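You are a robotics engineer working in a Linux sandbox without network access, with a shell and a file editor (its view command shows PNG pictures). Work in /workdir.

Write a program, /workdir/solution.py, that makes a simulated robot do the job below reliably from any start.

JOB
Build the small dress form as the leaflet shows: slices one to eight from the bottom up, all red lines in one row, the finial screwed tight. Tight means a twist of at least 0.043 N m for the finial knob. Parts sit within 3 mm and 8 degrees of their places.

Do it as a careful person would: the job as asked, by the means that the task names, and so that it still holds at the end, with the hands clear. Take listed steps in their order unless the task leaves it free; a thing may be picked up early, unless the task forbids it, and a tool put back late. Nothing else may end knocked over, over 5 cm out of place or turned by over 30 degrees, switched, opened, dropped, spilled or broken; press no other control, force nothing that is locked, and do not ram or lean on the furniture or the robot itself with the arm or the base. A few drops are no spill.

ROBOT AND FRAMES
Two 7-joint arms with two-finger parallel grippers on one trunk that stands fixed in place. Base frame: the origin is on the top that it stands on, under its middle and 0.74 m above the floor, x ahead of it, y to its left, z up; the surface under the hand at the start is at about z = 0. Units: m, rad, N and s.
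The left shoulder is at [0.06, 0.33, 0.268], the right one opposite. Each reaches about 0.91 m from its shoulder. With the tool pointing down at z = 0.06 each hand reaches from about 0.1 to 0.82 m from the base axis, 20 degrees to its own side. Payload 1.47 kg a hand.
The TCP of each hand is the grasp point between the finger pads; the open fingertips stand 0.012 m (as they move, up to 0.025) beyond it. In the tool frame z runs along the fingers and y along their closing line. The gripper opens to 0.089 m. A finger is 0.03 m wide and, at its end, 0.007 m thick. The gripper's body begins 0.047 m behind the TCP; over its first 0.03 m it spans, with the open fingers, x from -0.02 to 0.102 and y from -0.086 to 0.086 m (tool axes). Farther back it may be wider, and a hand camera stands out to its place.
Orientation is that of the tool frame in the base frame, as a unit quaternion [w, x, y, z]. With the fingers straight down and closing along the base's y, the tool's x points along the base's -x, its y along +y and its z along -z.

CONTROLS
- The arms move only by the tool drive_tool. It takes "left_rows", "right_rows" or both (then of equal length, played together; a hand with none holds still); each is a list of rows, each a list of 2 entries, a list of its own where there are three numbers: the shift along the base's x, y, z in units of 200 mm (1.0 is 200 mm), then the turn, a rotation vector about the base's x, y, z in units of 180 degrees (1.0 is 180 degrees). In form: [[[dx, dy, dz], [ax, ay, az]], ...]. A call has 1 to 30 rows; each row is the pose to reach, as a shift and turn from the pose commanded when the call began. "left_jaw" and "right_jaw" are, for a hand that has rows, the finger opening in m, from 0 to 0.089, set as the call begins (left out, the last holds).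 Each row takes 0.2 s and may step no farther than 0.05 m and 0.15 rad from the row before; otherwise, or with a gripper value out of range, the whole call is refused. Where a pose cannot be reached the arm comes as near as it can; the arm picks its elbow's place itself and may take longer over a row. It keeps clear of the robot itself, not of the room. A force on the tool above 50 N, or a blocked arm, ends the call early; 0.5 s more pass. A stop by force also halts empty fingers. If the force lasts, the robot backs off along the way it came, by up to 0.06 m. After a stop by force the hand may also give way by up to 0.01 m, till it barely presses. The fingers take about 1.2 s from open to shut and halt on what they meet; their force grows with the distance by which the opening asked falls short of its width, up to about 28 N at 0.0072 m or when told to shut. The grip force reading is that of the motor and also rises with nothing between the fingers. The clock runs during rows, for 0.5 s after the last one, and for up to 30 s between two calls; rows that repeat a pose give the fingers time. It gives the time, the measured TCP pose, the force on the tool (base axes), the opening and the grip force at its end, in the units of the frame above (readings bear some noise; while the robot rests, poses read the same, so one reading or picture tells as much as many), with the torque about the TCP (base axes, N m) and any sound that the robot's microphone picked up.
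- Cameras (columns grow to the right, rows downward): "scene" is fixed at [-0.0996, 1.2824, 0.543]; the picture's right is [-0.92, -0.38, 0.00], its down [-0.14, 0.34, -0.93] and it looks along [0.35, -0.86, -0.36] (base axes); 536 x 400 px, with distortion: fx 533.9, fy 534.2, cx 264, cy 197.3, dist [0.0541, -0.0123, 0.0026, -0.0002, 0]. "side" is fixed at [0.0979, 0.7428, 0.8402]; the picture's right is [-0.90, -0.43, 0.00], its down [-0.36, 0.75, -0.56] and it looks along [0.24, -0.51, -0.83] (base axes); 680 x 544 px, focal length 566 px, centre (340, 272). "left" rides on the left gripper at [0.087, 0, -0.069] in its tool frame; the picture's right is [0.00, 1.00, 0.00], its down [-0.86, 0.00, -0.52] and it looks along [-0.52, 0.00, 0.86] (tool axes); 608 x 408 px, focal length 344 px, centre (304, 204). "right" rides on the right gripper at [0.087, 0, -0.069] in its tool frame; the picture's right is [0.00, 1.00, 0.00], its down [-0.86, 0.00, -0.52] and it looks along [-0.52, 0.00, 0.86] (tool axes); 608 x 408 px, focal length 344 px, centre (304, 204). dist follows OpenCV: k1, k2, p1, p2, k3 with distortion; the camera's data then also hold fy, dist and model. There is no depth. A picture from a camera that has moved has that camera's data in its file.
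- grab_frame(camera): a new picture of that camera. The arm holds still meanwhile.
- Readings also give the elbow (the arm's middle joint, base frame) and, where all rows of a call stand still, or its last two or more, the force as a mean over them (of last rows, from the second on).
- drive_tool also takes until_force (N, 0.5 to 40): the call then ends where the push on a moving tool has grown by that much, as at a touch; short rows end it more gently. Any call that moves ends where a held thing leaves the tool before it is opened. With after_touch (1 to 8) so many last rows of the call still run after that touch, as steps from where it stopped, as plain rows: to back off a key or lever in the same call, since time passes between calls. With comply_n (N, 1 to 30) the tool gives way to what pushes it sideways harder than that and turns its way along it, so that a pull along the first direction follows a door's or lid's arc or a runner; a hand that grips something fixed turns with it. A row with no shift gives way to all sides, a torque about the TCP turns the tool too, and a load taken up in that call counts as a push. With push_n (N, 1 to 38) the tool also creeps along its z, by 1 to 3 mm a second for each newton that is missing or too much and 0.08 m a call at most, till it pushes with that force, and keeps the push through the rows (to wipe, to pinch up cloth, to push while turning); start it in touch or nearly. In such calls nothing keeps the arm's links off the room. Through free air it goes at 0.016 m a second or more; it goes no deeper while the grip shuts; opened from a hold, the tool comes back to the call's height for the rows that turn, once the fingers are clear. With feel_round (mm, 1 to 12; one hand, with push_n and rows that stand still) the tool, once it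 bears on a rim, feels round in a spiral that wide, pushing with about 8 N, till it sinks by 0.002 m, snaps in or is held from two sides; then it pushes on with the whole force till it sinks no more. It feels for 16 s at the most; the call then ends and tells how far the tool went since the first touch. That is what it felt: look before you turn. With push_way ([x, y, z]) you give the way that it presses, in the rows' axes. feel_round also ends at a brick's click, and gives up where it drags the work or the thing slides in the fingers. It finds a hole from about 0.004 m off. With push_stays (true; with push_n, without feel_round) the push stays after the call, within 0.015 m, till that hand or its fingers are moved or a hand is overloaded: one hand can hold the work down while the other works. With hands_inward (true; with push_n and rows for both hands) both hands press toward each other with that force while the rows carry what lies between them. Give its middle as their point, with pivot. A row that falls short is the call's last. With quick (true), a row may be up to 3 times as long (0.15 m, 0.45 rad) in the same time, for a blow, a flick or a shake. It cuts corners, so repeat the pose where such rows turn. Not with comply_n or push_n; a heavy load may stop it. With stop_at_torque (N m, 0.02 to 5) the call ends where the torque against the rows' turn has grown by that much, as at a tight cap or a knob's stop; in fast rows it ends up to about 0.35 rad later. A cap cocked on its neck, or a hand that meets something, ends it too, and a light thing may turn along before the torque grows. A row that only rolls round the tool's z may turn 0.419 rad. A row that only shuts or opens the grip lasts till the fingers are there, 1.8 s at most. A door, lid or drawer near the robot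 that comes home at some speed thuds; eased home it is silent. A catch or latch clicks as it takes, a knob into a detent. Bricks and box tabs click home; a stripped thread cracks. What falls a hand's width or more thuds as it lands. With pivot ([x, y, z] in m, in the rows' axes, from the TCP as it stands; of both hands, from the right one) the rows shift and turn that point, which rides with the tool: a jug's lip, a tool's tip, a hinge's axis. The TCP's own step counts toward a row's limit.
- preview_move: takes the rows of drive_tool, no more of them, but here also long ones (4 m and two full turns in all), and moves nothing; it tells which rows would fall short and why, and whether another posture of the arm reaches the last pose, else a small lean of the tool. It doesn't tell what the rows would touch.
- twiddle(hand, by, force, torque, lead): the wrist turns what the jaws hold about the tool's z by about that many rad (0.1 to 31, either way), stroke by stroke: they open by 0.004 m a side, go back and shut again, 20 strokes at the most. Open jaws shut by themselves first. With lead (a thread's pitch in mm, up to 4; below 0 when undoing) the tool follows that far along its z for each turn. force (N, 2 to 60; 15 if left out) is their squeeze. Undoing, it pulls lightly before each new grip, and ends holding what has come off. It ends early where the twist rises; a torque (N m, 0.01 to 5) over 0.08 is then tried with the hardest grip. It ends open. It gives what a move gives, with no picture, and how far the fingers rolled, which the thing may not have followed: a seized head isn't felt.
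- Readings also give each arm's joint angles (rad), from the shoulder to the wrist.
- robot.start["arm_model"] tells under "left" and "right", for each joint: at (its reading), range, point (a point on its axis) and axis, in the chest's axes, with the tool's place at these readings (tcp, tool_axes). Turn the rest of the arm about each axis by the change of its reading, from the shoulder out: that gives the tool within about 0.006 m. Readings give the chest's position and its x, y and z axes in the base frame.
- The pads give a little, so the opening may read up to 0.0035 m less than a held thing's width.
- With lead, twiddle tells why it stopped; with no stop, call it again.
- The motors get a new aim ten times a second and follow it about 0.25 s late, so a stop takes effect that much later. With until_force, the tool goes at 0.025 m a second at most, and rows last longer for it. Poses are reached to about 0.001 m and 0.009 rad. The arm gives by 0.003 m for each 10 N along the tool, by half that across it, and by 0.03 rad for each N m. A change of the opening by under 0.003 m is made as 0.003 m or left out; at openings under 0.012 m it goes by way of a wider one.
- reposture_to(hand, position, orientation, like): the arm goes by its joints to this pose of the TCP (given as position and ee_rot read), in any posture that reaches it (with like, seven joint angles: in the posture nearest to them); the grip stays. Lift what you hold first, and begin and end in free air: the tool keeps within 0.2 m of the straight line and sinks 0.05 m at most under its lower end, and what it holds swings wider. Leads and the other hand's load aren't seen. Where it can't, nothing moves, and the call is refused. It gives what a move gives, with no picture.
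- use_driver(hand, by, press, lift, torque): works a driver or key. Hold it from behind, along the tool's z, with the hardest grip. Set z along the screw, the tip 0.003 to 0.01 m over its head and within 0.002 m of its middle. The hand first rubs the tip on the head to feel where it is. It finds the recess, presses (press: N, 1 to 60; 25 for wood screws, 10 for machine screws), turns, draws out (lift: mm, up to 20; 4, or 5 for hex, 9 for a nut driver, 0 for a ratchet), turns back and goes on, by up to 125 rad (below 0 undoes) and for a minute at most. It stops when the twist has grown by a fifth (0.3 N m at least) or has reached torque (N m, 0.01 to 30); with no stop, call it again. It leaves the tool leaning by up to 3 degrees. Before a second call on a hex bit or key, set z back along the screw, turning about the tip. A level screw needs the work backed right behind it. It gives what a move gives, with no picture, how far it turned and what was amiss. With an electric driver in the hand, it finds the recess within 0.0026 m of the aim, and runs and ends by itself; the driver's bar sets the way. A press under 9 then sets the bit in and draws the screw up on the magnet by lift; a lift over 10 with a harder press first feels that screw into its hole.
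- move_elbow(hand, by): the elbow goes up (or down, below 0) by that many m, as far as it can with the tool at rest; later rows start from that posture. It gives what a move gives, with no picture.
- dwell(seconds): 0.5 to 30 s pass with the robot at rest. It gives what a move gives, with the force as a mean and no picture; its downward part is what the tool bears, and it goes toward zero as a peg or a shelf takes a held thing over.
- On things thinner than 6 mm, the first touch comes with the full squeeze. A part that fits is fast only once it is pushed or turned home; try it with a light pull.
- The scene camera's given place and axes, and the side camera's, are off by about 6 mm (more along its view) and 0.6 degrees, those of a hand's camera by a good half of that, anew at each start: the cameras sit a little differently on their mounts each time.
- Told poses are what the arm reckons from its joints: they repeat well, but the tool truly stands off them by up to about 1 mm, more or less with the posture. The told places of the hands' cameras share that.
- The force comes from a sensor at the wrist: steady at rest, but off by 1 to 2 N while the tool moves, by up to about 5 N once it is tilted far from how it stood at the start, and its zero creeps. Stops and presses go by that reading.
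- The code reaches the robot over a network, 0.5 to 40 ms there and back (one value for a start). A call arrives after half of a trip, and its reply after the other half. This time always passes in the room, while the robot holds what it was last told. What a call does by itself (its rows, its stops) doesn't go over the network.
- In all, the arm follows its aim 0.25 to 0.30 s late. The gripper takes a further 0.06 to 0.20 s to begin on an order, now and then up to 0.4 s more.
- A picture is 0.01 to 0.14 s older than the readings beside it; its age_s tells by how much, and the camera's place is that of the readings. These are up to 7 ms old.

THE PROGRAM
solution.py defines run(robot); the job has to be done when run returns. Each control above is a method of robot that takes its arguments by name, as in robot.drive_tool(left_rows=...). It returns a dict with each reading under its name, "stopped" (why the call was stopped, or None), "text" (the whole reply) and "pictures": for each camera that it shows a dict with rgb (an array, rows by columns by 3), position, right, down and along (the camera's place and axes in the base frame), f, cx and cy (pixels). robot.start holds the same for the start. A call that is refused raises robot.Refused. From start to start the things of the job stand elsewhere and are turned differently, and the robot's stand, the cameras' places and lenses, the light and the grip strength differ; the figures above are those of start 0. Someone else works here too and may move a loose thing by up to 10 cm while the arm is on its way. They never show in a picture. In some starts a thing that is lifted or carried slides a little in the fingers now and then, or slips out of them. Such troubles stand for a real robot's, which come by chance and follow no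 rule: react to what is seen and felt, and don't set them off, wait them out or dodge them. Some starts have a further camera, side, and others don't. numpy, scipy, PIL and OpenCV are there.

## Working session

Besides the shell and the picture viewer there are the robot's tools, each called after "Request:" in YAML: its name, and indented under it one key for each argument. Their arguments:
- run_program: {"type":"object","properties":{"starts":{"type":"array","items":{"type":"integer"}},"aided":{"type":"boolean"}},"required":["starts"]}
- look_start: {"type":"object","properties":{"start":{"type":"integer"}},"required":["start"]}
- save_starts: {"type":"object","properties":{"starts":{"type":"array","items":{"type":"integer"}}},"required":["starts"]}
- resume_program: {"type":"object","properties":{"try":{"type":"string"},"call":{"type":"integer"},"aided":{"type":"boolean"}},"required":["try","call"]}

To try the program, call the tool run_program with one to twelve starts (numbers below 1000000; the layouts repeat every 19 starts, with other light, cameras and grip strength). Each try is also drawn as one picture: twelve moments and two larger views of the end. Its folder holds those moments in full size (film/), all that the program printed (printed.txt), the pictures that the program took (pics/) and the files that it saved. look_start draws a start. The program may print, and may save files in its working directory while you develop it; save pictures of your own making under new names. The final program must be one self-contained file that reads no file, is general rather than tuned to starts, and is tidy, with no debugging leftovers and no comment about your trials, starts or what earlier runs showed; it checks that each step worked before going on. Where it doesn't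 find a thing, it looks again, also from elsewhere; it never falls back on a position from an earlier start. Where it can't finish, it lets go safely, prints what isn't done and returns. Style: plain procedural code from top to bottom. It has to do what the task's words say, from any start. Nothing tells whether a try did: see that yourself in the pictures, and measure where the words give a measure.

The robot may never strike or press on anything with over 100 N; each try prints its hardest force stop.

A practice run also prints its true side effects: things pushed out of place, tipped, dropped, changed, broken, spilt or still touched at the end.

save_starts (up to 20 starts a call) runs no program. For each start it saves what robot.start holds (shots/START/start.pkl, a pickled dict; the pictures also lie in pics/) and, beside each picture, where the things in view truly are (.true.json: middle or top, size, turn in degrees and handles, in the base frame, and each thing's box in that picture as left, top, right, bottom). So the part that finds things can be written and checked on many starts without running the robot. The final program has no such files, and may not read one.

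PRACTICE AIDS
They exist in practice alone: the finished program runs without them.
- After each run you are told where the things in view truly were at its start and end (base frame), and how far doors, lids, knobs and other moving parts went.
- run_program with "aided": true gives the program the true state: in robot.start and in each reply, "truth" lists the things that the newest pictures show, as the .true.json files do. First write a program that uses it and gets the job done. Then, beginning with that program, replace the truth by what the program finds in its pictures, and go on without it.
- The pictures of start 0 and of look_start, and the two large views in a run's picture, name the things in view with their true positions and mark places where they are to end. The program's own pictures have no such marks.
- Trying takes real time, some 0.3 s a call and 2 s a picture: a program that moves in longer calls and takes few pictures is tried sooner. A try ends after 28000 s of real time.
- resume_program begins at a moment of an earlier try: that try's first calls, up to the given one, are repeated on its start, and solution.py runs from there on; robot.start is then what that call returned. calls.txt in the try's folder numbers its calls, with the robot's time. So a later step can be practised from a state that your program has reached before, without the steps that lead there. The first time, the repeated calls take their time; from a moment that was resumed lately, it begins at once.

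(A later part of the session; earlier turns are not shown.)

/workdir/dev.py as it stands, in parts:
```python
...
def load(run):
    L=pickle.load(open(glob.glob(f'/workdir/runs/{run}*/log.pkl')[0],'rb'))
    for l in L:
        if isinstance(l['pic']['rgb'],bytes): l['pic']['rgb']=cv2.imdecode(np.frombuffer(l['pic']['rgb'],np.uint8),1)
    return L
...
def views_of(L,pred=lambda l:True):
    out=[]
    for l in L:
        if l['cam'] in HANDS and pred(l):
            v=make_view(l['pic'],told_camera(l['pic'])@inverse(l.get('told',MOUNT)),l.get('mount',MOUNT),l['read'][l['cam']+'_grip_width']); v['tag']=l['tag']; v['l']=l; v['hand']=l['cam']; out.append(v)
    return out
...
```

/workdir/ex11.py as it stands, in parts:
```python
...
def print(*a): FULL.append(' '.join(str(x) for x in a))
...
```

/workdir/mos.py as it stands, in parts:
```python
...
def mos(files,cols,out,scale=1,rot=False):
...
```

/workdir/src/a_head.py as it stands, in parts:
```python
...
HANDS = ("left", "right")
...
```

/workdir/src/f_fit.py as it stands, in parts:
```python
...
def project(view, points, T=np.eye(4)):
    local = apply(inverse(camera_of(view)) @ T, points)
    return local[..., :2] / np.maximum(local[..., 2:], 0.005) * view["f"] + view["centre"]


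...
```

```bash
cd /workdir; cat src/a_head.py src/b_geom.py src/c_kin.py src/d_move.py
```

```text
"""Builds the small dress form: stem, plate, slices one to eight, neck block and finial on the foot.

Each hand camera is calibrated on the spot. Parts are found in a survey and measured by fitting their
outlines to close pictures: before the grasp, in the fingers, and on the form. Units: m, rad, N.
"""
from itertools import product

import cv2
import numpy as np
from scipy.spatial.distance import cdist
from scipy.spatial.transform import Rotation

HANDS = ("left", "right")
UP = np.array([0.0, 0.0, 1.0])
OPEN = 0.089
TRAY = 0.006    # height of a tray's floor
WALL = 0.675    # how far the wall may stand to the right of the work
TWIST = 0.07    # N m; the finial is tight from 0.043 on


# ---------------------------------------------------------------- poses (4 x 4 matrices)

def shift(x, y, z):
    T = np.eye(4)
    T[:3, 3] = x, y, z
    return T


def turn(x, y, z):
    T = np.eye(4)
    T[:3, :3] = Rotation.from_rotvec([x, y, z]).as_matrix()
    return T


def inverse(T):
    return np.linalg.inv(T)


def apply(T, points):
    return np.asarray(points) @ T[:3, :3].T + T[:3, 3]


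def rotvec(T):
    return Rotation.from_matrix(T[..., :3, :3]).as_rotvec()


def wrap(angle, period=2 * np.pi):
    return (angle + period / 2) % period - period / 2


def unit(v):
    return v / np.maximum(np.linalg.norm(v, axis=-1, keepdims=True), 1e-12)


def upright(x, y, z, yaw):
    return shift(x, y, z) @ turn(0, 0, yaw)


def pointing_down(x, y, z, yaw, lean=0.0):
    """A tool pose. Its camera looks along yaw; lean tips the tool about the fingers' closing line."""
    return upright(x, y, z, yaw) @ turn(0, np.pi + lean, 0)


def yaw_of(T):
    return np.arctan2(-T[0, 1], T[1, 1])


def tilt_of(T):
    return np.arccos(np.clip(T[2, 2], -1, 1))


def fingertip(width):
    """How far the fingertips stand beyond the TCP: the fingers ride on 55 mm links."""
    return np.sqrt(0.055 ** 2 - (width / 2 - 0.009) ** 2) - 0.030


# ---------------------------------------------------------------- arm model and clearances

def ball_row(a, b, radius):
    a, b = np.asarray(a, float), np.asarray(b, float)
    count = int(np.ceil(np.linalg.norm(b - a) / max(0.9 * radius, 0.015))) + 1
    return np.column_stack([np.linspace(a, b, count), np.full(count, radius)])


def pedestal_balls():
    """The robot's own camera stand between the arms."""
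    return np.vstack([ball_row([0, 0, 0.005], [0, 0, 0.04], 0.052),
                      ball_row([-0.065, 0.014, 0.095], [0.064, 0.014, 0.095], 0.017),
                      ball_row([-0.065, -0.014, 0.095], [0.064, -0.014, 0.095], 0.017),
                      ball_row([0.005, 0, 0.11], [-0.24, 0, 0.9], 0.02)])


def build_arm(start, hand):
    """The arm's joints, and balls (link, x, y, z, radius) that cover it in its reference posture."""
    model = start["arm_model"][hand]
    axis = unit(np.array(model["axis"]))
    point = np.array(model["point"]) + start["chest position"]
    tool = shift(*np.add(model["tcp"], start["chest position"]))
    tool[:3, :3] = Rotation.from_matrix(np.array(model["tool_axes"]).T).as_matrix()
    shoulder, elbow, wrist = point[1], point[3], point[4]
    upper = unit(point[2] - shoulder)
    fore = axis[4] * np.sign(axis[4] @ (wrist - elbow))
    side2, side4, side6 = axis[1::2] * axis[0, 2]
    rods = [(0, shoulder - 0.24 * UP, shoulder - 0.11 * UP, 0.05),
            (1, shoulder - 0.07 * UP, shoulder, 0.052),
            (1, shoulder, shoulder + 0.07 * side2, 0.052),
            (2, shoulder + 0.075 * side2, shoulder + 0.075 * side2 + 0.1 * upper, 0.048),
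            (2, shoulder + 0.075 * side2 + 0.1 * upper, shoulder + 0.15 * upper, 0.048),
            (3, shoulder + 0.2 * upper, elbow, 0.05),
            (3, elbow, elbow - 0.06 * side4, 0.048),
            (4, elbow - 0.06 * side4, wrist - 0.25 * fore - 0.05 * side4, 0.046),
            (4, wrist - 0.25 * fore - 0.05 * side4, wrist - 0.19 * fore, 0.046),
            (5, wrist - 0.15 * fore, wrist + 0.055 * side6, 0.042),
            (6, wrist, apply(tool, [0, 0, -0.26]), 0.044)]
    for a, b, radius in [([0, 0, -0.22], [0, 0, -0.12], 0.046),
                         ([0, -0.025, -0.09], [0, 0.025, -0.09], 0.04),
                         ([0, -0.064, -0.06], [0, 0.064, -0.06], 0.025),
                         ([-0.047, -0.01, -0.11], [-0.047, 0.01, -0.11], 0.028),
                         ([0.04, 0, -0.12], [0.08, 0, -0.095], 0.013),
                         ([0.093, 0, -0.082], [0.093, 0, -0.082], 0.023),
                         ([0, -0.045, -0.02], [0, 0.045, -0.02], 0.02),
                         ([0, -0.04, 0.005], [0, 0.04, 0.005], 0.02),
                         ([0, -0.025, 0.022], [0, 0.025, 0.022], 0.026),
                         ([-0.025, 0, 0.022], [0.025, 0, 0.022], 0.026)]:
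        rods.append((7, apply(tool, a), apply(tool, b), radius))
    balls = np.array([[link, *ball] for link, a, b, radius in rods for ball in ball_row(a, b, radius)])
    return {"axis": axis, "point": point, "tool": tool, "at": np.array(model["at"]),
            "range": np.array(model["range"]), "link": balls[:, 0].astype(int), "balls": balls[:, 1:],
            "tip": (balls[:, 0] == 7) & (apply(inverse(tool), balls[:, 1:4])[:, 2] > -0.03)}


def link_frames(arm, Q):
    """For each row of joint angles, the motion of links 0 to 7 from the reference posture."""
    frames = [np.tile(np.eye(4), (len(Q), 1, 1))]
    for axis, point, angle in zip(arm["axis"], arm["point"], (Q - arm["at"]).T):
        K = np.cross(np.eye(3), axis)
        step = frames[0].copy()
        step[:, :3, :3] += np.sin(angle)[:, None, None] * K + (1 - np.cos(angle))[:, None, None] * (K @ K)
        step[:, :3, 3] = point - step[:, :3, :3] @ point
        frames.append(frames[-1] @ step)
    return np.stack(frames, 1)


def tool_poses(arm, Q):
    return link_frames(arm, np.atleast_2d(Q))[:, 7] @ arm["tool"]


def ball_centres(arm, Q):
    frames = link_frames(arm, np.atleast_2d(Q))[:, arm["link"]]
    return (frames[..., :3, :3] @ arm["balls"][:, :3, None])[..., 0] + frames[..., :3, 3]


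def elbow_up(arm, goals, swivel):
    """Rough joint angles for tool poses that point down, with joint 3 at swivel."""
    away = goals[:, :3, 3] - 0.25 * goals[:, :3, 2] - arm["point"][0]
    bearing = np.arctan2(away[:, 1], away[:, 0])
    Q = np.tile([0, -0.4, 0, 2.3, 0, 1.1, 0], (len(goals), 1))
    Q[:, 2] = swivel
    Q[:, 0] = bearing * arm["axis"][0, 2] - Q[:, 2]
    Q[:, 6] = (bearing - np.arctan2(-goals[:, 0, 1], goals[:, 1, 1]) + np.pi) * arm["axis"][0, 2]
    return Q


def solve_joints(arm, goals, Q):
    """Joint angles for tool poses, found from the angles Q with joint 3 held; and which of them are valid."""
    for _ in range(25):
        frames = link_frames(arm, Q)
        now = frames[:, 7] @ arm["tool"]
        error = np.hstack([(goals - now)[:, :3, 3], 0.2 * rotvec(goals @ inverse(now))])
        if np.abs(error).max() < 1e-4:
            break
        axes = (frames[:, :7, :3, :3] @ arm["axis"][..., None])[..., 0]
        points = (frames[:, :7, :3, :3] @ arm["point"][..., None])[..., 0] + frames[:, :7, :3, 3]
        J = np.concatenate([np.cross(axes, now[:, None, :3, 3] - points), 0.2 * axes], 2)
        J[:, 2] = 0
        step = (J @ np.linalg.solve(J.transpose(0, 2, 1) @ J + 1e-5 * np.eye(6), error[..., None]))[..., 0]
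        Q = Q + step / np.maximum(1, np.abs(step).max(1) / 0.4)[:, None]
    Q = np.where(np.arange(7) % 2, Q, wrap(Q))
    inside = (Q > arm["range"][:, 0] + [0.1, 0.06, 0.1, 0.06, 0.1, 0.06, 0.3]) \
        & (Q < arm["range"][:, 1] - [0.1, 0.06, 0.1, 0.06, 0.1, 0.06, 0.3])
    return Q, inside.all(1) & (np.linalg.norm(error, axis=1) < 0.001)


def ball_gaps(centres, radii, others):
    """For each posture, the least distance between its balls and fixed balls (x, y, z, radius)."""
    distance = cdist(centres.reshape(-1, 3), others[:, :3]) - others[:, 3]
    return (distance.min(1, initial=1.0).reshape(centres.shape[:2]) - radii).min(1)


def form_balls(job, snug=False):
    """Balls that cover what is built of the form: as a wide column, or snugly."""
    if job["form"] is None:
        return np.zeros((0, 4))
    base, height = job["form"][:3, 3] * [1, 1, 0], SEATS[job["top"]]
    if not snug or height < SEATS["plate"]:
        return ball_row(base, base + max(height - 0.005, 0) * UP, 0.05)
    balls = [(*apply(job["form"], [side * (length - radius), (back - front) / 2, z]), radius + 0.004)
             for name, (length, front, back) in zip(SLICES, SECTIONS / 1000) for radius in [(front + back) / 2]
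             for z in [SEATS[name]] if z < height + 0.02 for side in (-1, 0, 1)]
    return np.array([*balls, (*base - 0.04 * UP, 0.068), (*base + (height + 0.008) * UP, 0.018)])


def clearances(job, hand, Q, near=None):
    """For each posture, how far the arm stays from itself, from each thing of the room and from the form.

    At work near the "table" or the "form", the fingers and their load are left out and the hand may come close.
    """
    arm, room, other = job["arm"][hand], job["room"], job["arm"][other_hand(hand)]
    keep = ~arm["tip"] if near else slice(None)
    centres, radii, link = ball_centres(arm, Q)[:, keep], arm["balls"][keep, 3], arm["link"][keep]
    inner, outer = link <= 2, link >= 5
    apart = np.linalg.norm(centres[:, inner, None] - centres[:, None, outer], axis=3)
    own = (apart - radii[inner, None] - radii[outer]).min((1, 2))
    centres, radii, link = centres[:, link > 1], radii[link > 1], link[link > 1]
    robot = np.column_stack([ball_centres(other, joints(job, other_hand(hand)))[0], other["balls"][:, 3]])
    x, y, z = centres.transpose(2, 0, 1)
    ahead, aside = room["leaflet"] - x, y - room["middle"]
    leaflet = np.maximum.reduce([0.81 * ahead + 0.59 * z, ahead, np.abs(aside) - 0.27])
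    cloth = np.maximum(0.45 - aside, z - 0.13)
    shelf = np.maximum(ahead - 0.11, 0.635 - z)
    walls = np.array([aside + WALL, ahead + 0.21, leaflet, cloth, shelf, z - (0.005 if near else 0.04)])
    links = link < (7 if near == "form" else 8)
    return np.column_stack([own - 0.008, *(walls - radii).min(2),
                            ball_gaps(centres, radii, robot[~other["tip"]] if near == "form" else robot) - 0.015,
                            ball_gaps(centres, radii, pedestal_balls()),
                            ball_gaps(centres[:, links], radii[links], form_balls(job, near == "table"))])


def other_hand(hand):
    return HANDS[1 - HANDS.index(hand)]


def joints(job, hand):
    return np.array(job["now"][hand + "_joint angles"])


# ---------------------------------------------------------------- moving

def call(job, control, **arguments):
    reply = getattr(job["robot"], control)(**arguments)
    job["now"].update(reply)
    return reply


def tool_pose(job, hand):
    T = shift(*job["now"][hand + "_position"])
    T[:3, :3] = Rotation.from_quat(np.roll(job["now"][hand + "_ee_rot"], -1)).as_matrix()
    return T


def jaw_of(job, hand):
    return job["now"][hand + "_grip_width"]


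def drive(job, hand, rows, **options):
    """Plays rows of (shift, rotation vector), both taken from where the hand is now."""
    rows = [[(np.asarray(move) / 0.2).tolist(), (np.asarray(spin) / np.pi).tolist()] for move, spin in rows]
    return call(job, "drive_tool", **{hand + "_rows": rows}, **options)


def rows_to(job, hand, goal, stride):
    here = tool_pose(job, hand)
    move, spin = (goal - here)[:3, 3], rotvec(goal @ inverse(here))
    count = int(np.clip(np.ceil(max(np.linalg.norm(move) / stride, np.linalg.norm(spin) / 0.13)), 1, 30))
    return [(move * part, spin * part) for part in np.arange(1, count + 1) / count]


def glide(job, hand, goal, stride=0.025, **options):
    """A short straight move. True if the hand arrived."""
    reply = drive(job, hand, rows_to(job, hand, goal, stride), **options)
    return not reply["stopped"] and np.linalg.norm((goal - tool_pose(job, hand))[:3, 3]) < 0.004


def set_jaw(job, hand, width):
    job["shut"][hand] = width == 0
    drive(job, hand, [(np.zeros(3), np.zeros(3))], **{hand + "_jaw": float(np.clip(width, 0, OPEN))})


def stroke_postures(job, hand, strokes, Q, near):
    """Follows each stroke (a few tool poses in a line) from rough angles Q.

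    Gives the joint angles at its start and its clearance, which is negative where the arm can't make the stroke.
    """
    path, valid = [], True
    for goals in strokes.swapaxes(0, 1):
        Q, reached = solve_joints(job["arm"][hand], goals, Q)
        path, valid = path + [Q], valid & reached
    valid &= np.abs(np.diff(path, axis=0)).max((0, 2), initial=0) < 1.2
    gaps = np.full(len(Q), -1.0)
    if valid.any():
        gaps[valid] = np.min([clearances(job, hand, Q[valid], near) for Q in path], (0, 2))
    return path[0], gaps


def postures(job, hand, strokes, near=None):
    """For each stroke of a tool that points down, the best joint angles at its start and its clearance."""
    strokes = np.array(strokes)
    best, gaps = np.zeros((len(strokes), 7)), np.full(len(strokes), -1.0)
    for swivel in (0, 0.45, -0.45, 0.9, -0.9, 1.3, -1.3):
        todo = np.flatnonzero(gaps < 0.02)
        if len(todo) == 0:
            break
        Q, gap = stroke_postures(job, hand, strokes[todo], elbow_up(job["arm"][hand], strokes[todo, 0], swivel), near)
        better = gap > gaps[todo] + 0.003
        best[todo[better]], gaps[todo[better]] = Q[better], gap[better]
    return best, gaps


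def level_postures(job, hand, strokes, near):
    """Like postures, for a tool that may point any way: each stroke is tried from many rough postures."""
    rng, tries = job["chance"], np.repeat(strokes, 24, axis=0)
    Q = elbow_up(job["arm"][hand], tries[:, 0], rng.uniform(-1.5, 1.5, len(tries)))
    Q, gaps = stroke_postures(job, hand, tries, Q + rng.normal(size=Q.shape) * [0, 0.3, 0, 0.3, 1.5, 0.6, 2], near)
    merit = np.minimum(gaps, 0.025) - 0.001 * np.abs(Q - joints(job, hand)).sum(1)
    best = merit.reshape(-1, 24).argmax(1) + 24 * np.arange(len(strokes))
    return Q[best], gaps[best]


def supposing(job, hand, Q):
    """The job as it would be with this arm in another posture."""
    return {**job, "now": {**job["now"], hand + "_joint angles": Q}}


def is_free(job, hand, a, b, at_a=0.02, at_b=0.02):
    """Whether the straight joint move from a to b keeps clear; at its ends it may come as close as they say."""
    span = np.abs(a - b).max()
    part = np.linspace(0, 1, int(span / 0.05) + 2)[:, None]
    wanted = np.minimum(0.02, np.minimum(at_a + 0.01 * span * part, at_b + 0.01 * span * (1 - part)))
    Q = a + part * (b - a)
    return all(np.all(clearances(job, hand, Q[k::4]) >= wanted[k::4]) for k in range(min(4, len(Q))))


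def waypoints(job, hand, start, end):
    """Clear postures between two: these with the tool drawn back or lifted, and others picked by chance."""
    arm, rng = job["arm"][hand], np.random.default_rng(0)
    ends = tool_poses(arm, np.array([start, end]))
    goals = [shift(0, 0, up) @ T @ shift(0, 0, -back) for T in ends for up in (0, 0.05, 0.1, 0.16) for back in (0, 0.06)]
    eased, valid = solve_joints(arm, np.array(goals), np.repeat([start, end], 8, axis=0))
    centres = np.vstack([start, end, (start + end) / 2, eased[valid]])
    vias = centres[rng.integers(0, len(centres), 900)] + rng.normal(size=(900, 7)) * [0.4, 0.3, 0.3, 0.3, 0.2, 0.3, 0.6]
    vias = np.vstack([centres, np.clip(vias, arm["range"][:, 0] + 0.1, arm["range"][:, 1] - 0.1)])
    vias = vias[tool_poses(arm, vias)[:, 2, 2] < max(-0.8, ends[:, 2, 2].max() + 0.1)]
    return vias[clearances(job, hand, vias).min(1) > 0.024]


def route(job, hand, start, end):
    """Postures that lead from start to end by straight joint moves, or None."""
    need = np.minimum(0.02, clearances(job, hand, np.array([start, end])) - 0.003)
    if is_free(job, hand, start, end, *need):
        return [end]
    vias, weight = waypoints(job, hand, start, end), np.array([1, 1.5, 1, 1.5, 1, 1, 0.2])
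    length = [np.linalg.norm((vias - q) * weight, axis=1) for q in (start, end)]
    for via in vias[np.argsort(length[0] + length[1])[:40]]:
        if is_free(job, hand, start, via, at_a=need[0]) and is_free(job, hand, via, end, at_b=need[1]):
            return [via, end]
    firsts = [via for via in vias[np.argsort(length[0])[:40]] if is_free(job, hand, start, via, at_a=need[0])]
    lasts = [via for via in vias[np.argsort(length[1])[:40]] if is_free(job, hand, via, end, at_b=need[1])]
    pairs = sorted(((a, b) for a in firsts for b in lasts), key=lambda p: np.linalg.norm((p[0] - p[1]) * weight))
    for a, b in pairs[::max(1, len(pairs) // 80)]:
        if is_free(job, hand, a, b):
            return [a, b, end]
    return None


def first_reachable(job, hand, Q, merit, valid):
    """Of the few best valid postures, the index of the first that a route leads to; or None."""
    ranked = [k for k in np.argsort(-merit) if valid[k]]
    return next((k for k in ranked[:4] if route(job, hand, joints(job, hand), Q[k])), None)


def swing(job, hand, posture, goal=None, splits=2):
    """One joint move to a posture, or to the tool pose goal near it; in halves if it is refused. True if made."""
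    T = tool_poses(job["arm"][hand], posture)[0] if goal is None else goal
    quaternion = np.roll(Rotation.from_matrix(T[:3, :3]).as_quat(), 1)
    try:
        return not call(job, "reposture_to", hand=hand, position=T[:3, 3].tolist(),
                        orientation=quaternion.tolist(), like=posture.tolist())["stopped"]
    except job["robot"].Refused:
        return splits > 0 and swing(job, hand, (joints(job, hand) + posture) / 2, None, splits - 1) \
            and swing(job, hand, posture, goal, splits - 1)


def travel(job, hand, goal, posture=None):
    """A long move through free air. True if the hand arrived."""
    if posture is None:
        (posture,), (gap,) = postures(job, hand, [[goal]])
        if gap < 0.002:
            return False
    path = route(job, hand, joints(job, hand), posture)
    if path is None or not all(swing(job, hand, via) for via in path[:-1]):
        return False
    return swing(job, hand, posture, goal) and np.linalg.norm((goal - tool_pose(job, hand))[:3, 3]) < 0.004


def park(job, hand):
    """Takes the arm out of the other's way."""
    side = 1 if hand == "left" else -1
    for x, y, z in ((0.36, 0.42, 0.28), (0.3, 0.36, 0.3), (0.4, 0.32, 0.3)):
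        goal = pointing_down(x, np.clip(job["room"]["middle"] + side * y, -0.55, 0.58), z, np.pi)
        if np.linalg.norm((goal - tool_pose(job, hand))[:3, 3]) < 0.01 or travel(job, hand, goal):
            return True
    return False


def look(job, hand):
    picture = call(job, "grab_frame", camera=hand)["pictures"][hand]
    tool = told_camera(picture) @ inverse(job["told mount"][hand])
    return make_view(picture, tool, job["mount"][hand], jaw_of(job, hand))
```

```bash
cd /workdir; cat ex11.py; python3 - <<'E'
import pickle
log=pickle.load(open('runs/029_start101/log.pkl','rb'))
print(type(log), len(log))
print(log[440] if isinstance(log,list) else list(log)[:5])
E
```

```text
def stack(job,tag):
    o=[]; F=None
    for n in ORDER:
        T=job.get('truths',{}).get(n)
        if n=='foot': F=T
        if T is not None and F is not None: d=dif(F@shift(0,0,SEATS[n]),T); o.append('%s(%.1f,%.1f,%.0f,%.0f)'%(n[:2]+n[-1],d[0],d[1],d[2],d[5]))
    print(tag,' '.join(o))
def short(x):
    if isinstance(x,np.ndarray) and x.shape==(4,4): return '[%.3f %.3f %.3f y%.0f t%.0f]'%(*x[:3,3],np.degrees(yaw_of(x)),np.degrees(tilt_of(x)))
    if isinstance(x,dict): return 'v'
    if isinstance(x,(tuple,list)): return '('+','.join(short(y) for y in x if not isinstance(y,dict))+')' if len(x)<5 else '..'
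    if isinstance(x,np.ndarray): return '.'
    if isinstance(x,(float,np.floating)): return '%.4f'%x
    return str(x)
FULL=[]
def traced(fname,quiet=lambda r:False):
    f=globals()[fname]
    def g(job,*a,**k):
        old=job.get('tag',''); job['tag']=fname+' '+' '.join(x for x in a if isinstance(x,str))
        r=f(job,*a,**k); job['tag']=old
        line='#%d t%.0f %s %s -> %s'%(job.get('n',0),job['now']['time'],fname,' '.join(x for x in a if isinstance(x,str)),short(r))
        FULL.append(line)
        if not quiet(r): say(line)
        return r
    globals()[fname]=g
import builtins
def say(*a): builtins.print(*a)
def print(*a): FULL.append(' '.join(str(x) for x in a))
traced('put_down',lambda r:r is not None); traced('square_up',lambda r:True)
for n in 'find_form calibrate tighten steady screw_down'.split(): traced(n,lambda r:bool(r))
traced('examine',lambda r:True); traced('make_room',lambda r:not r); traced('find_part',lambda r:bool(r)); traced('survey',lambda r:True); traced('hand_over'); traced('plan_meeting',lambda r:r is not None); traced('close_views',lambda r:True); traced('free_spots',lambda r:len(r)>0)
for n in 'get_ready set_on is_seated press_home add_part'.split(): traced(n,lambda r:bool(r))
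for n in 'travel park'.split(): traced(n,lambda r:True)
for n in 'grasp aim_on_top measure_torso'.split(): traced(n,lambda r:r is not None)
traced('plan_grip',lambda r:r[0] is not None); traced('lower',lambda r:True); traced('plan_steadying',lambda r:True)
_measure=measure
def measure(views,name,T,reach,tilt=0.002):
    R=_measure(views,name,T,reach,tilt)
    if reach!=0.004 and LOG:
        note((name,R)); tr=truth_now(JOB,name)
        print('   measure',name,dif(T,R),'edge %.2f'%edge_score(views[-1],name,R),'truth',dif(tr,R) if tr is not None else '')
    return R
_pih=pose_in_hand
def pose_in_hand(view,name,held):
    R=_pih(view,name,held); tr=truth_now(JOB,name)
    if R is None: say('#%d in hand none'%JOB['n'],name)
    else:
        note((name,view['tool']@R)); print('   in hand',name,dif(held,R),'edge %.2f'%edge_score(view,name,view['tool']@R),'truth',dif(tr,view['tool']@R) if tr is not None else '')
    return R
_new_job=new_job
def new_job(robot):
    global JOB
    JOB=_new_job(robot); return JOB
_add_part=add_part
def add_part(job,name):
    pickle.dump({k:v for k,v in job.items() if k in('arm','room','form','top','told mount','mount','n')}|{'sightings':[(a,b,c) for a,b,c,d in job['sightings']]},open('st_%s.pkl'%name.replace(' ',''),'wb'))
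    return _add_part(job,name)
_run=run
def run(robot):
    try: _run(robot); say(FULL[-1],'t%.0f'%JOB['now']['time'],'calls',JOB['n'],'cpu %.0f'%time.process_time(),'lower',sum('lower' in l for l in FULL),'left tool',sum('left the tool' in l for l in FULL),'travel fails',sum('travel' in l and 'False' in l for l in FULL),'leant',sum('leant' in l for l in FULL),'staged',sum('put_down' in l for l in FULL))
    finally: savelog(); open('full.txt','w').write('\n'.join(FULL))
<class 'list'> 136Traceback (most recent call last):
  File "<stdin>", line 4, in <module>
IndexError: list index out of range
```

```bash
cd /workdir; cat src/z_dbg.py; cat mk.py; cat show.py
```

```text
import pickle, time
LOG=[]
STD=('time','left_','right_','chest','left joints','right joints')
LONG=dict(zip(ORDER,['dress form foot','turned stem','oval plate','thigh slice','hip slice','high hip slice','waist slice','midriff slice','bust slice','chest slice','shoulder slice','neck block','finial knob']))
np.set_printoptions(suppress=True,linewidth=200)
def call(job, control, **arguments):
    try:
        reply = getattr(job["robot"], control)(**arguments)
    except job["robot"].Refused as e:
        print('   ! refused',control,str(e)[:300]); raise
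    job["now"].update(reply)
    job['n']=job.get('n',0)+1
    ex=[l for l in reply['text'].split('\n') if not l.startswith(STD) and l!='taken' and (reply['stopped'] or not l.startswith('stops so far'))]
    if (ex or reply['stopped']) and not (control=='preview_move' and 'short' not in reply['text']): print('   !',job['n'],'t%.0f'%job['now']['time'],control,'|'.join(ex)[:360].replace('; the commanded pose now lies on the row\'s line, as far along as the tool got',''))
    if control=='grab_frame':
        c=arguments['camera']; p=reply['pictures'][c]
        if c in HANDS: job.setdefault('lag',[]).append(dif(tool_pose(job,c),told_camera(p)@inverse(job['told mount'][c])))
        LOG.append({'n':job['n'],'tag':job.get('tag',''),'cam':c,'pic':p,'mount':job['mount'].get(c),'told':job['told mount'].get(c),'read':{k:v for k,v in job['now'].items() if k not in('pictures','arm_model','text')}})
    return reply
def status(job,h,tag=''):
    r=job['now']; T=tool_pose(job,h)
    print(tag,h,'#%d t%.1f'%(job.get('n',0),r['time']),(T[:3,3]*1000).round(1),'yaw %.1f'%np.degrees(yaw_of(T)),'F',r[h+'_wrist_force'],'M',r[h+'_moment'],'w',r[h+'_grip_width'],r[h+'_gripper_force'])
def savelog():
    for l in LOG:
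        if not isinstance(l['pic']['rgb'],bytes): l['pic']={**l['pic'],'rgb':cv2.imencode('.png',l['pic']['rgb'])[1].tobytes()}
    pickle.dump(LOG,open('log.pkl','wb'))
def dif(A,B):
    E=inverse(A)@B; return np.r_[E[:3,3]*1000,np.degrees(rotvec(E))].round(1)
def true_pose(t,name):
    b=MODELS[name]['body']; return upright(t['centre'][0],t['centre'][1],t['foot_top_z'][0],np.radians(t['yaw']))@shift(0,-(b[:,1].max()+b[:,1].min())/2,0)
def truth_now(job,name):
    for t in job['now'].get('truth',[]):
        if t['name']==LONG[name]: return true_pose(t,name)
def note(*fits):
    LOG[-1].setdefault('fits',[]).extend(fits)
def aided_job(robot):
    T={t['name']:t for t in robot.start['truth']}; fc=T['dress form foot']['centre']
    job={'robot':robot,'arm':{h:build_arm(robot.start,h) for h in HANDS},'now':dict(robot.start),'form':true_pose(T['dress form foot'],'foot'),'top':'foot',
         'parts':{n:true_pose(T[LONG[n]],n) for n in ORDER[1:] if LONG[n] in T},'trays':[upright(*t['centre'][:2],0,np.radians(t['yaw'])) for n,t in T.items() if 'tray' in n],
         'room':{'leaflet':T['dress form leaflet']['centre'][0]-0.105,'middle':fc[1]}}
    job['told mount']={h:inverse(tool_pose(job,h))@told_camera(robot.start['pictures'][h]) for h in HANDS}; job['mount']=dict(job['told mount'])
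    return job
import sys,glob,base64,zlib
s=''.join(open(f).read() for f in sorted(glob.glob('/workdir/src/[a-y]_*.py')))
if len(sys.argv)>1:
    s+=open('/workdir/src/z_dbg.py').read()
    if len(sys.argv)>2: s+='\nimport base64,zlib\nSTATE=pickle.loads(zlib.decompress(base64.b64decode(%r)))\n'%base64.b64encode(zlib.compress(open(sys.argv[2],'rb').read()))
    s+=open(sys.argv[1]).read()
open('/workdir/solution.py','w').write(s)
compile(s,'solution.py','exec')
from dev import *
run=sys.argv[1]; L=load(run); V=views_of(L)
sel=[int(a) for a in sys.argv[2:]]
if len(sel)==2 and sel[0]<sel[1]: V=[v for v in V if sel[0]<=v['l']['n']<=sel[1]]
elif sel: V=[v for v in V if v['l']['n'] in sel]
ims=[]
for v in V:
    im=cv2.resize(v['rgb'].astype(np.uint8),None,fx=1,fy=1)
    for j,(n,T) in enumerate(v['l'].get('fits',[])):
        line=outline(v,MODELS[n],T,5)
        for p in line['places']: cv2.circle(im,tuple((p*16).astype(int)),12,[(0,255,0),(255,0,255),(0,0,255)][j%3],-1,cv2.LINE_AA,4)
    im=im[::-1,::-1].copy(); cv2.putText(im,f"{v['l']['n']} {v['hand']} {v['tag']}",(5,18),0,0.6,(0,0,255),2); ims.append(im)
mos(ims,3,'v/a.png')
```

```bash
cd /workdir; export OMP_NUM_THREADS=1 OPENBLAS_NUM_THREADS=1; python3 show.py 029_start101 435 441 449 469 474 479 494 499 506
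```

```text
(no output)
```

View /workdir/v/a.png

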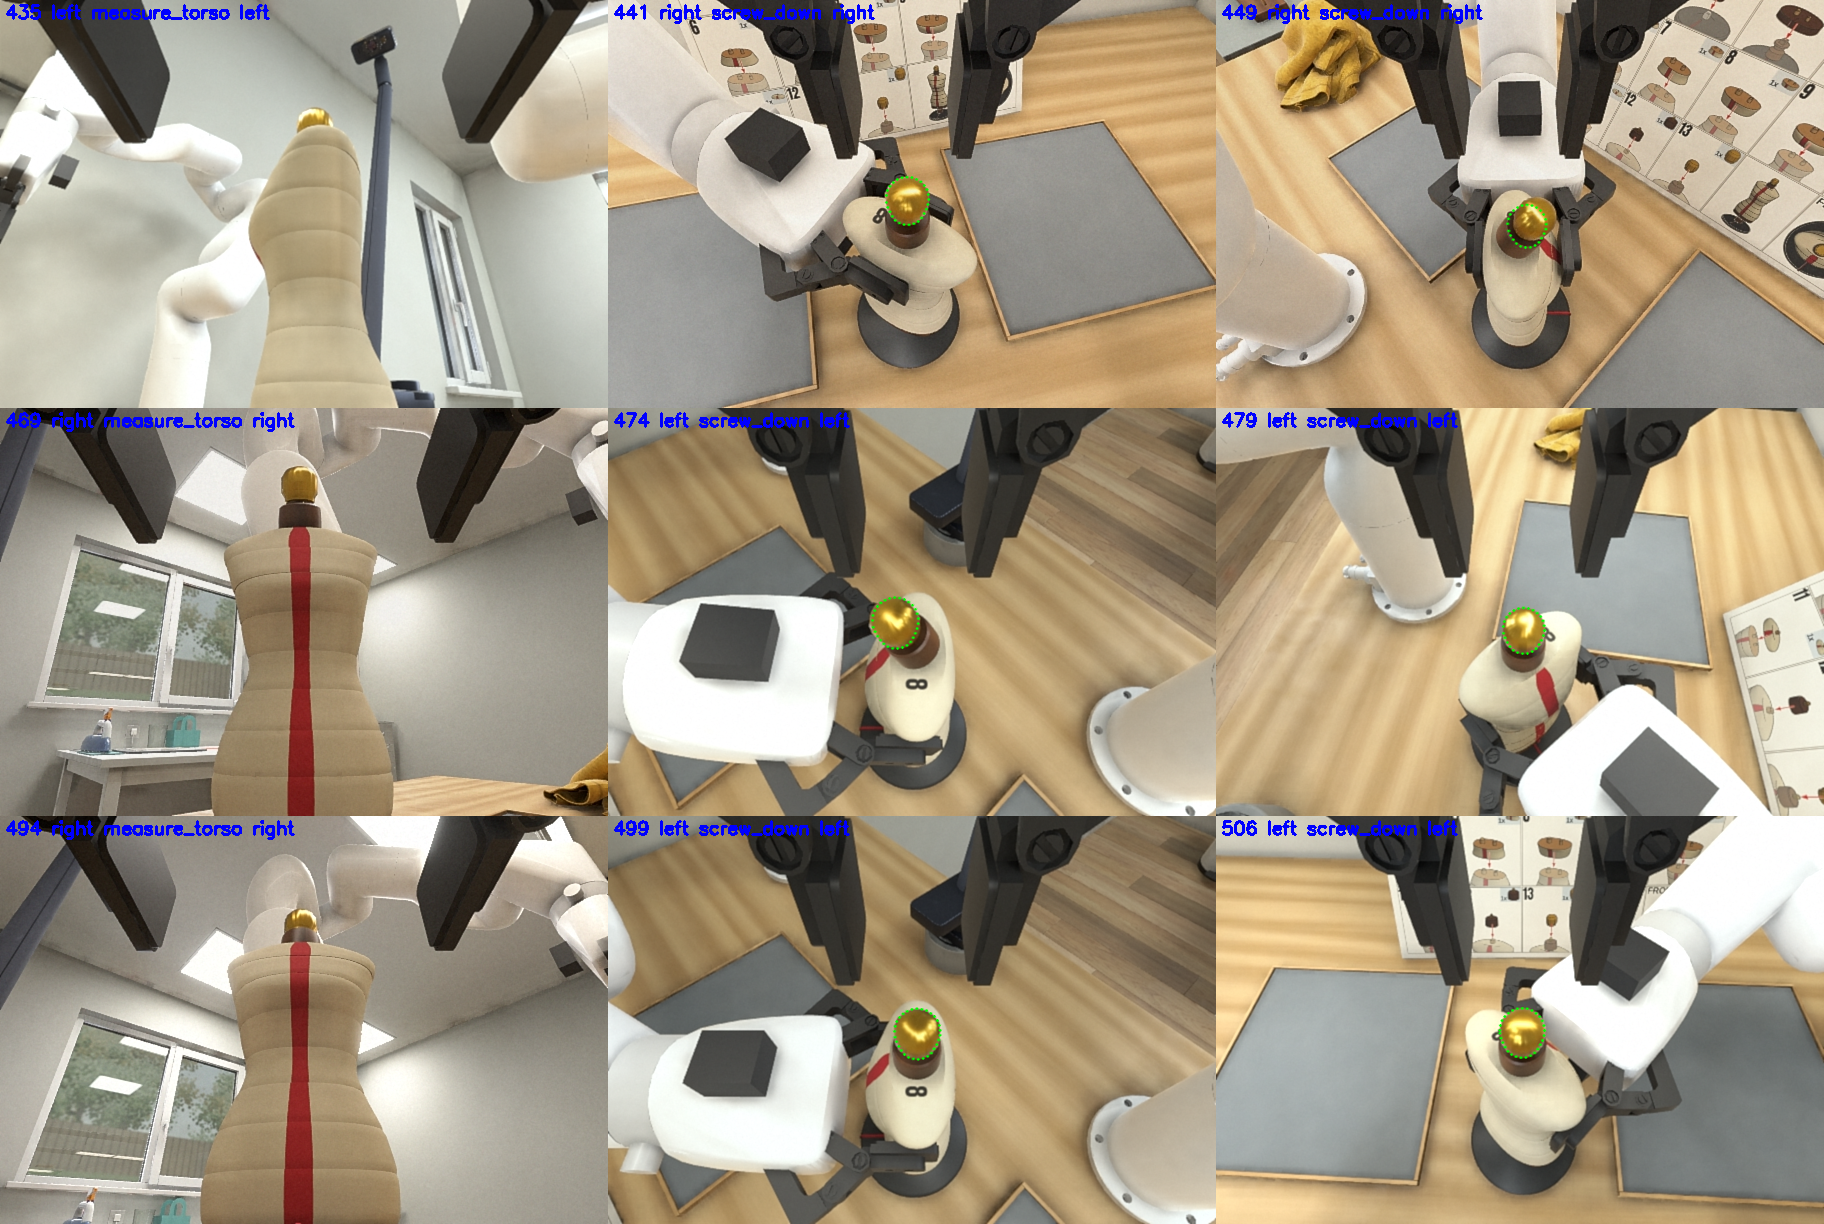

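```bash
cd /workdir; export OMP_NUM_THREADS=1 OPENBLAS_NUM_THREADS=1; cat > t30.py <<'E'
from dev import *
L=load('029_start101'); V=views_of(L)
ims=[]
for v in V:
    n=v['l']['n']
    if n in (441,449,458,460,462,464,469,474,479,494,499,512):
        im=v['rgb'].astype(np.uint8)
        p=project(v,np.array([[0.226,0.157,0.215]]))[0] if 'project' in globals() else None
        p=np.ravel(p)[:2]
        x,y=int(p[0]),int(p[1]); im=cv2.copyMakeBorder(im,200,200,200,200,0)
        c=im[y+200-60:y+200+60,x+200-60:x+200+60]
        if c.shape[:2]!=(120,120): continue
        c=cv2.resize(c,None,fx=4,fy=4,interpolation=cv2.INTER_CUBIC)[::-1,::-1].copy(); cv2.putText(c,str(n),(5,18),0,0.6,(0,0,255),2); ims.append(c)
mos(ims,4,'v/a.png')
for l in L:
    if 435<=l['n']<=512:
        r=l['read']; print(l['n'],[ (h,np.round(r[h+'_position'],4),r[h+'_wrist_force'],r[h+'_grip_width']) for h in HANDS])
E
python3 t30.py; grep -n "def project" -A14 src/*.py; grep -n '"finial"\|"neck block"' src/e_parts.py
```

```text
435 [('left', array([0.2926, 0.219 , 0.1661]), [-1.2, 0.2, 1.7], 0.0887), ('right', array([ 0.3599, -0.2634,  0.28  ]), [0.2, 0.0, -0.2], 0.0337)]
441 [('left', array([0.2355, 0.1586, 0.1665]), [-0.8, -0.1, 5.8], 0.0544), ('right', array([0.2262, 0.1567, 0.3099]), [-0.5, -0.4, -0.4], 0.0337)]
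449 [('left', array([0.2352, 0.1586, 0.1665]), [-0.6, -0.2, 2.9], 0.0544), ('right', array([0.2292, 0.1557, 0.3259]), [0.4, 0.3, 0.2], 0.034)]
458 [('left', array([0.3603, 0.5768, 0.2797]), [-0.1, 0.1, -0.2], 0.0887), ('right', array([0.2303, 0.0324, 0.358 ]), [0.4, 0.6, -0.1], 0.034)]
460 [('left', array([0.3602, 0.577 , 0.2797]), [-0.4, 0.1, 0.2], 0.0887), ('right', array([0.3191, 0.1808, 0.3574]), [0.5, 0.1, -0.2], 0.034)]
462 [('left', array([0.3603, 0.5767, 0.2797]), [-0.3, 0.1, -0.1], 0.0887), ('right', array([0.1302, 0.1071, 0.3562]), [0.9, 0.0, -0.5], 0.034)]
464 [('left', array([0.3605, 0.5767, 0.2797]), [-0.2, 0.5, 0.0], 0.0887), ('right', array([0.3025, 0.0541, 0.3593]), [0.2, 0.0, -0.5], 0.034)]
469 [('left', array([0.3602, 0.5769, 0.2797]), [-0.5, 0.3, -0.3], 0.0887), ('right', array([0.292 , 0.0972, 0.1687]), [-1.7, 0.0, 2.0], 0.0887)]
474 [('left', array([0.2254, 0.1561, 0.3096]), [-0.2, 0.3, -0.1], 0.034), ('right', array([0.2297, 0.1548, 0.1511]), [-1.8, 0.0, 1.9], 0.0741)]
479 [('left', array([0.2277, 0.1529, 0.3245]), [0.0, 0.2, 0.1], 0.034), ('right', array([0.2305, 0.1547, 0.151 ]), [-2.0, 0.3, 2.2], 0.0734)]
487 [('left', array([0.3607, 0.5767, 0.2803]), [0.0, 0.1, -0.3], 0.034), ('right', array([0.1554, 0.1086, 0.3587]), [0.2, 0.4, -0.6], 0.0887)]
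489 [('left', array([0.3607, 0.5767, 0.2802]), [0.0, 0.2, -0.2], 0.034), ('right', array([0.2748, 0.1872, 0.3578]), [0.3, 0.4, -0.3], 0.0887)]
494 [('left', array([0.3605, 0.577 , 0.2803]), [-0.2, 0.4, -0.1], 0.034), ('right', array([0.294 , 0.0964, 0.15  ]), [-1.7, 0.2, 1.4], 0.0887)]
499 [('left', array([0.226 , 0.1563, 0.3098]), [-0.3, 0.4, -0.2], 0.034), ('right', array([0.2292, 0.1543, 0.1499]), [-1.5, 0.4, 2.0], 0.0734)]
506 [('left', array([0.2243, 0.1587, 0.3116]), [0.0, 0.4, 0.0], 0.0337), ('right', array([0.2294, 0.1543, 0.1498]), [-1.5, 0.3, 1.7], 0.0734)]
512 [('left', array([0.3602, 0.5767, 0.28  ]), [-0.2, 0.4, 0.0], 0.0337), ('right', array([0.2927, 0.0979, 0.1498]), [-1.7, 0.2, 1.6], 0.0887)]
src/f_fit.py:19:def project(view, points, T=np.eye(4)):
src/f_fit.py-20-    local = apply(inverse(camera_of(view)) @ T, points)
src/f_fit.py-21-    return local[..., :2] / np.maximum(local[..., 2:], 0.005) * view["f"] + view["centre"]
src/f_fit.py-22-
src/f_fit.py-23-
src/f_fit.py-24-def cast(view, pixel, z):
src/f_fit.py-25-    """The point at height z that a pixel shows."""
src/f_fit.py-26-    camera = camera_of(view)
src/f_fit.py-27-    ray = camera[:3, :3] @ np.append((np.asarray(pixel) - view["centre"]) / view["f"], 1)
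src/f_fit.py-28-    return camera[:3, 3] + ray * (z - camera[2, 3]) / min(ray[2], -1e-6)
src/f_fit.py-29-
src/f_fit.py-30-
src/f_fit.py-31-def pixels(image, places):
src/f_fit.py-32-    flat = np.asarray(places, np.float32).reshape(-1, 2)
src/f_fit.py-33-    padded = np.resize(flat, (len(flat) // 1024 + 1, 1024, 2))
7:ORDER = ["foot", "stem", "plate", *SLICES, "neck block", "finial"]
149:    "neck block": solid([turned([(0, 12.8), (14.9, 12.6)]), turned([(16, 2.8), (23.5, 2.6)], count=16)], 16, 0,
151:    "finial": solid([turned([(0, 8.9), (4, 9.7), (8, 10.5), (12, 10.9), (15, 10.5), (18, 9.1), (20, 5.2), (21, 2)])],
```

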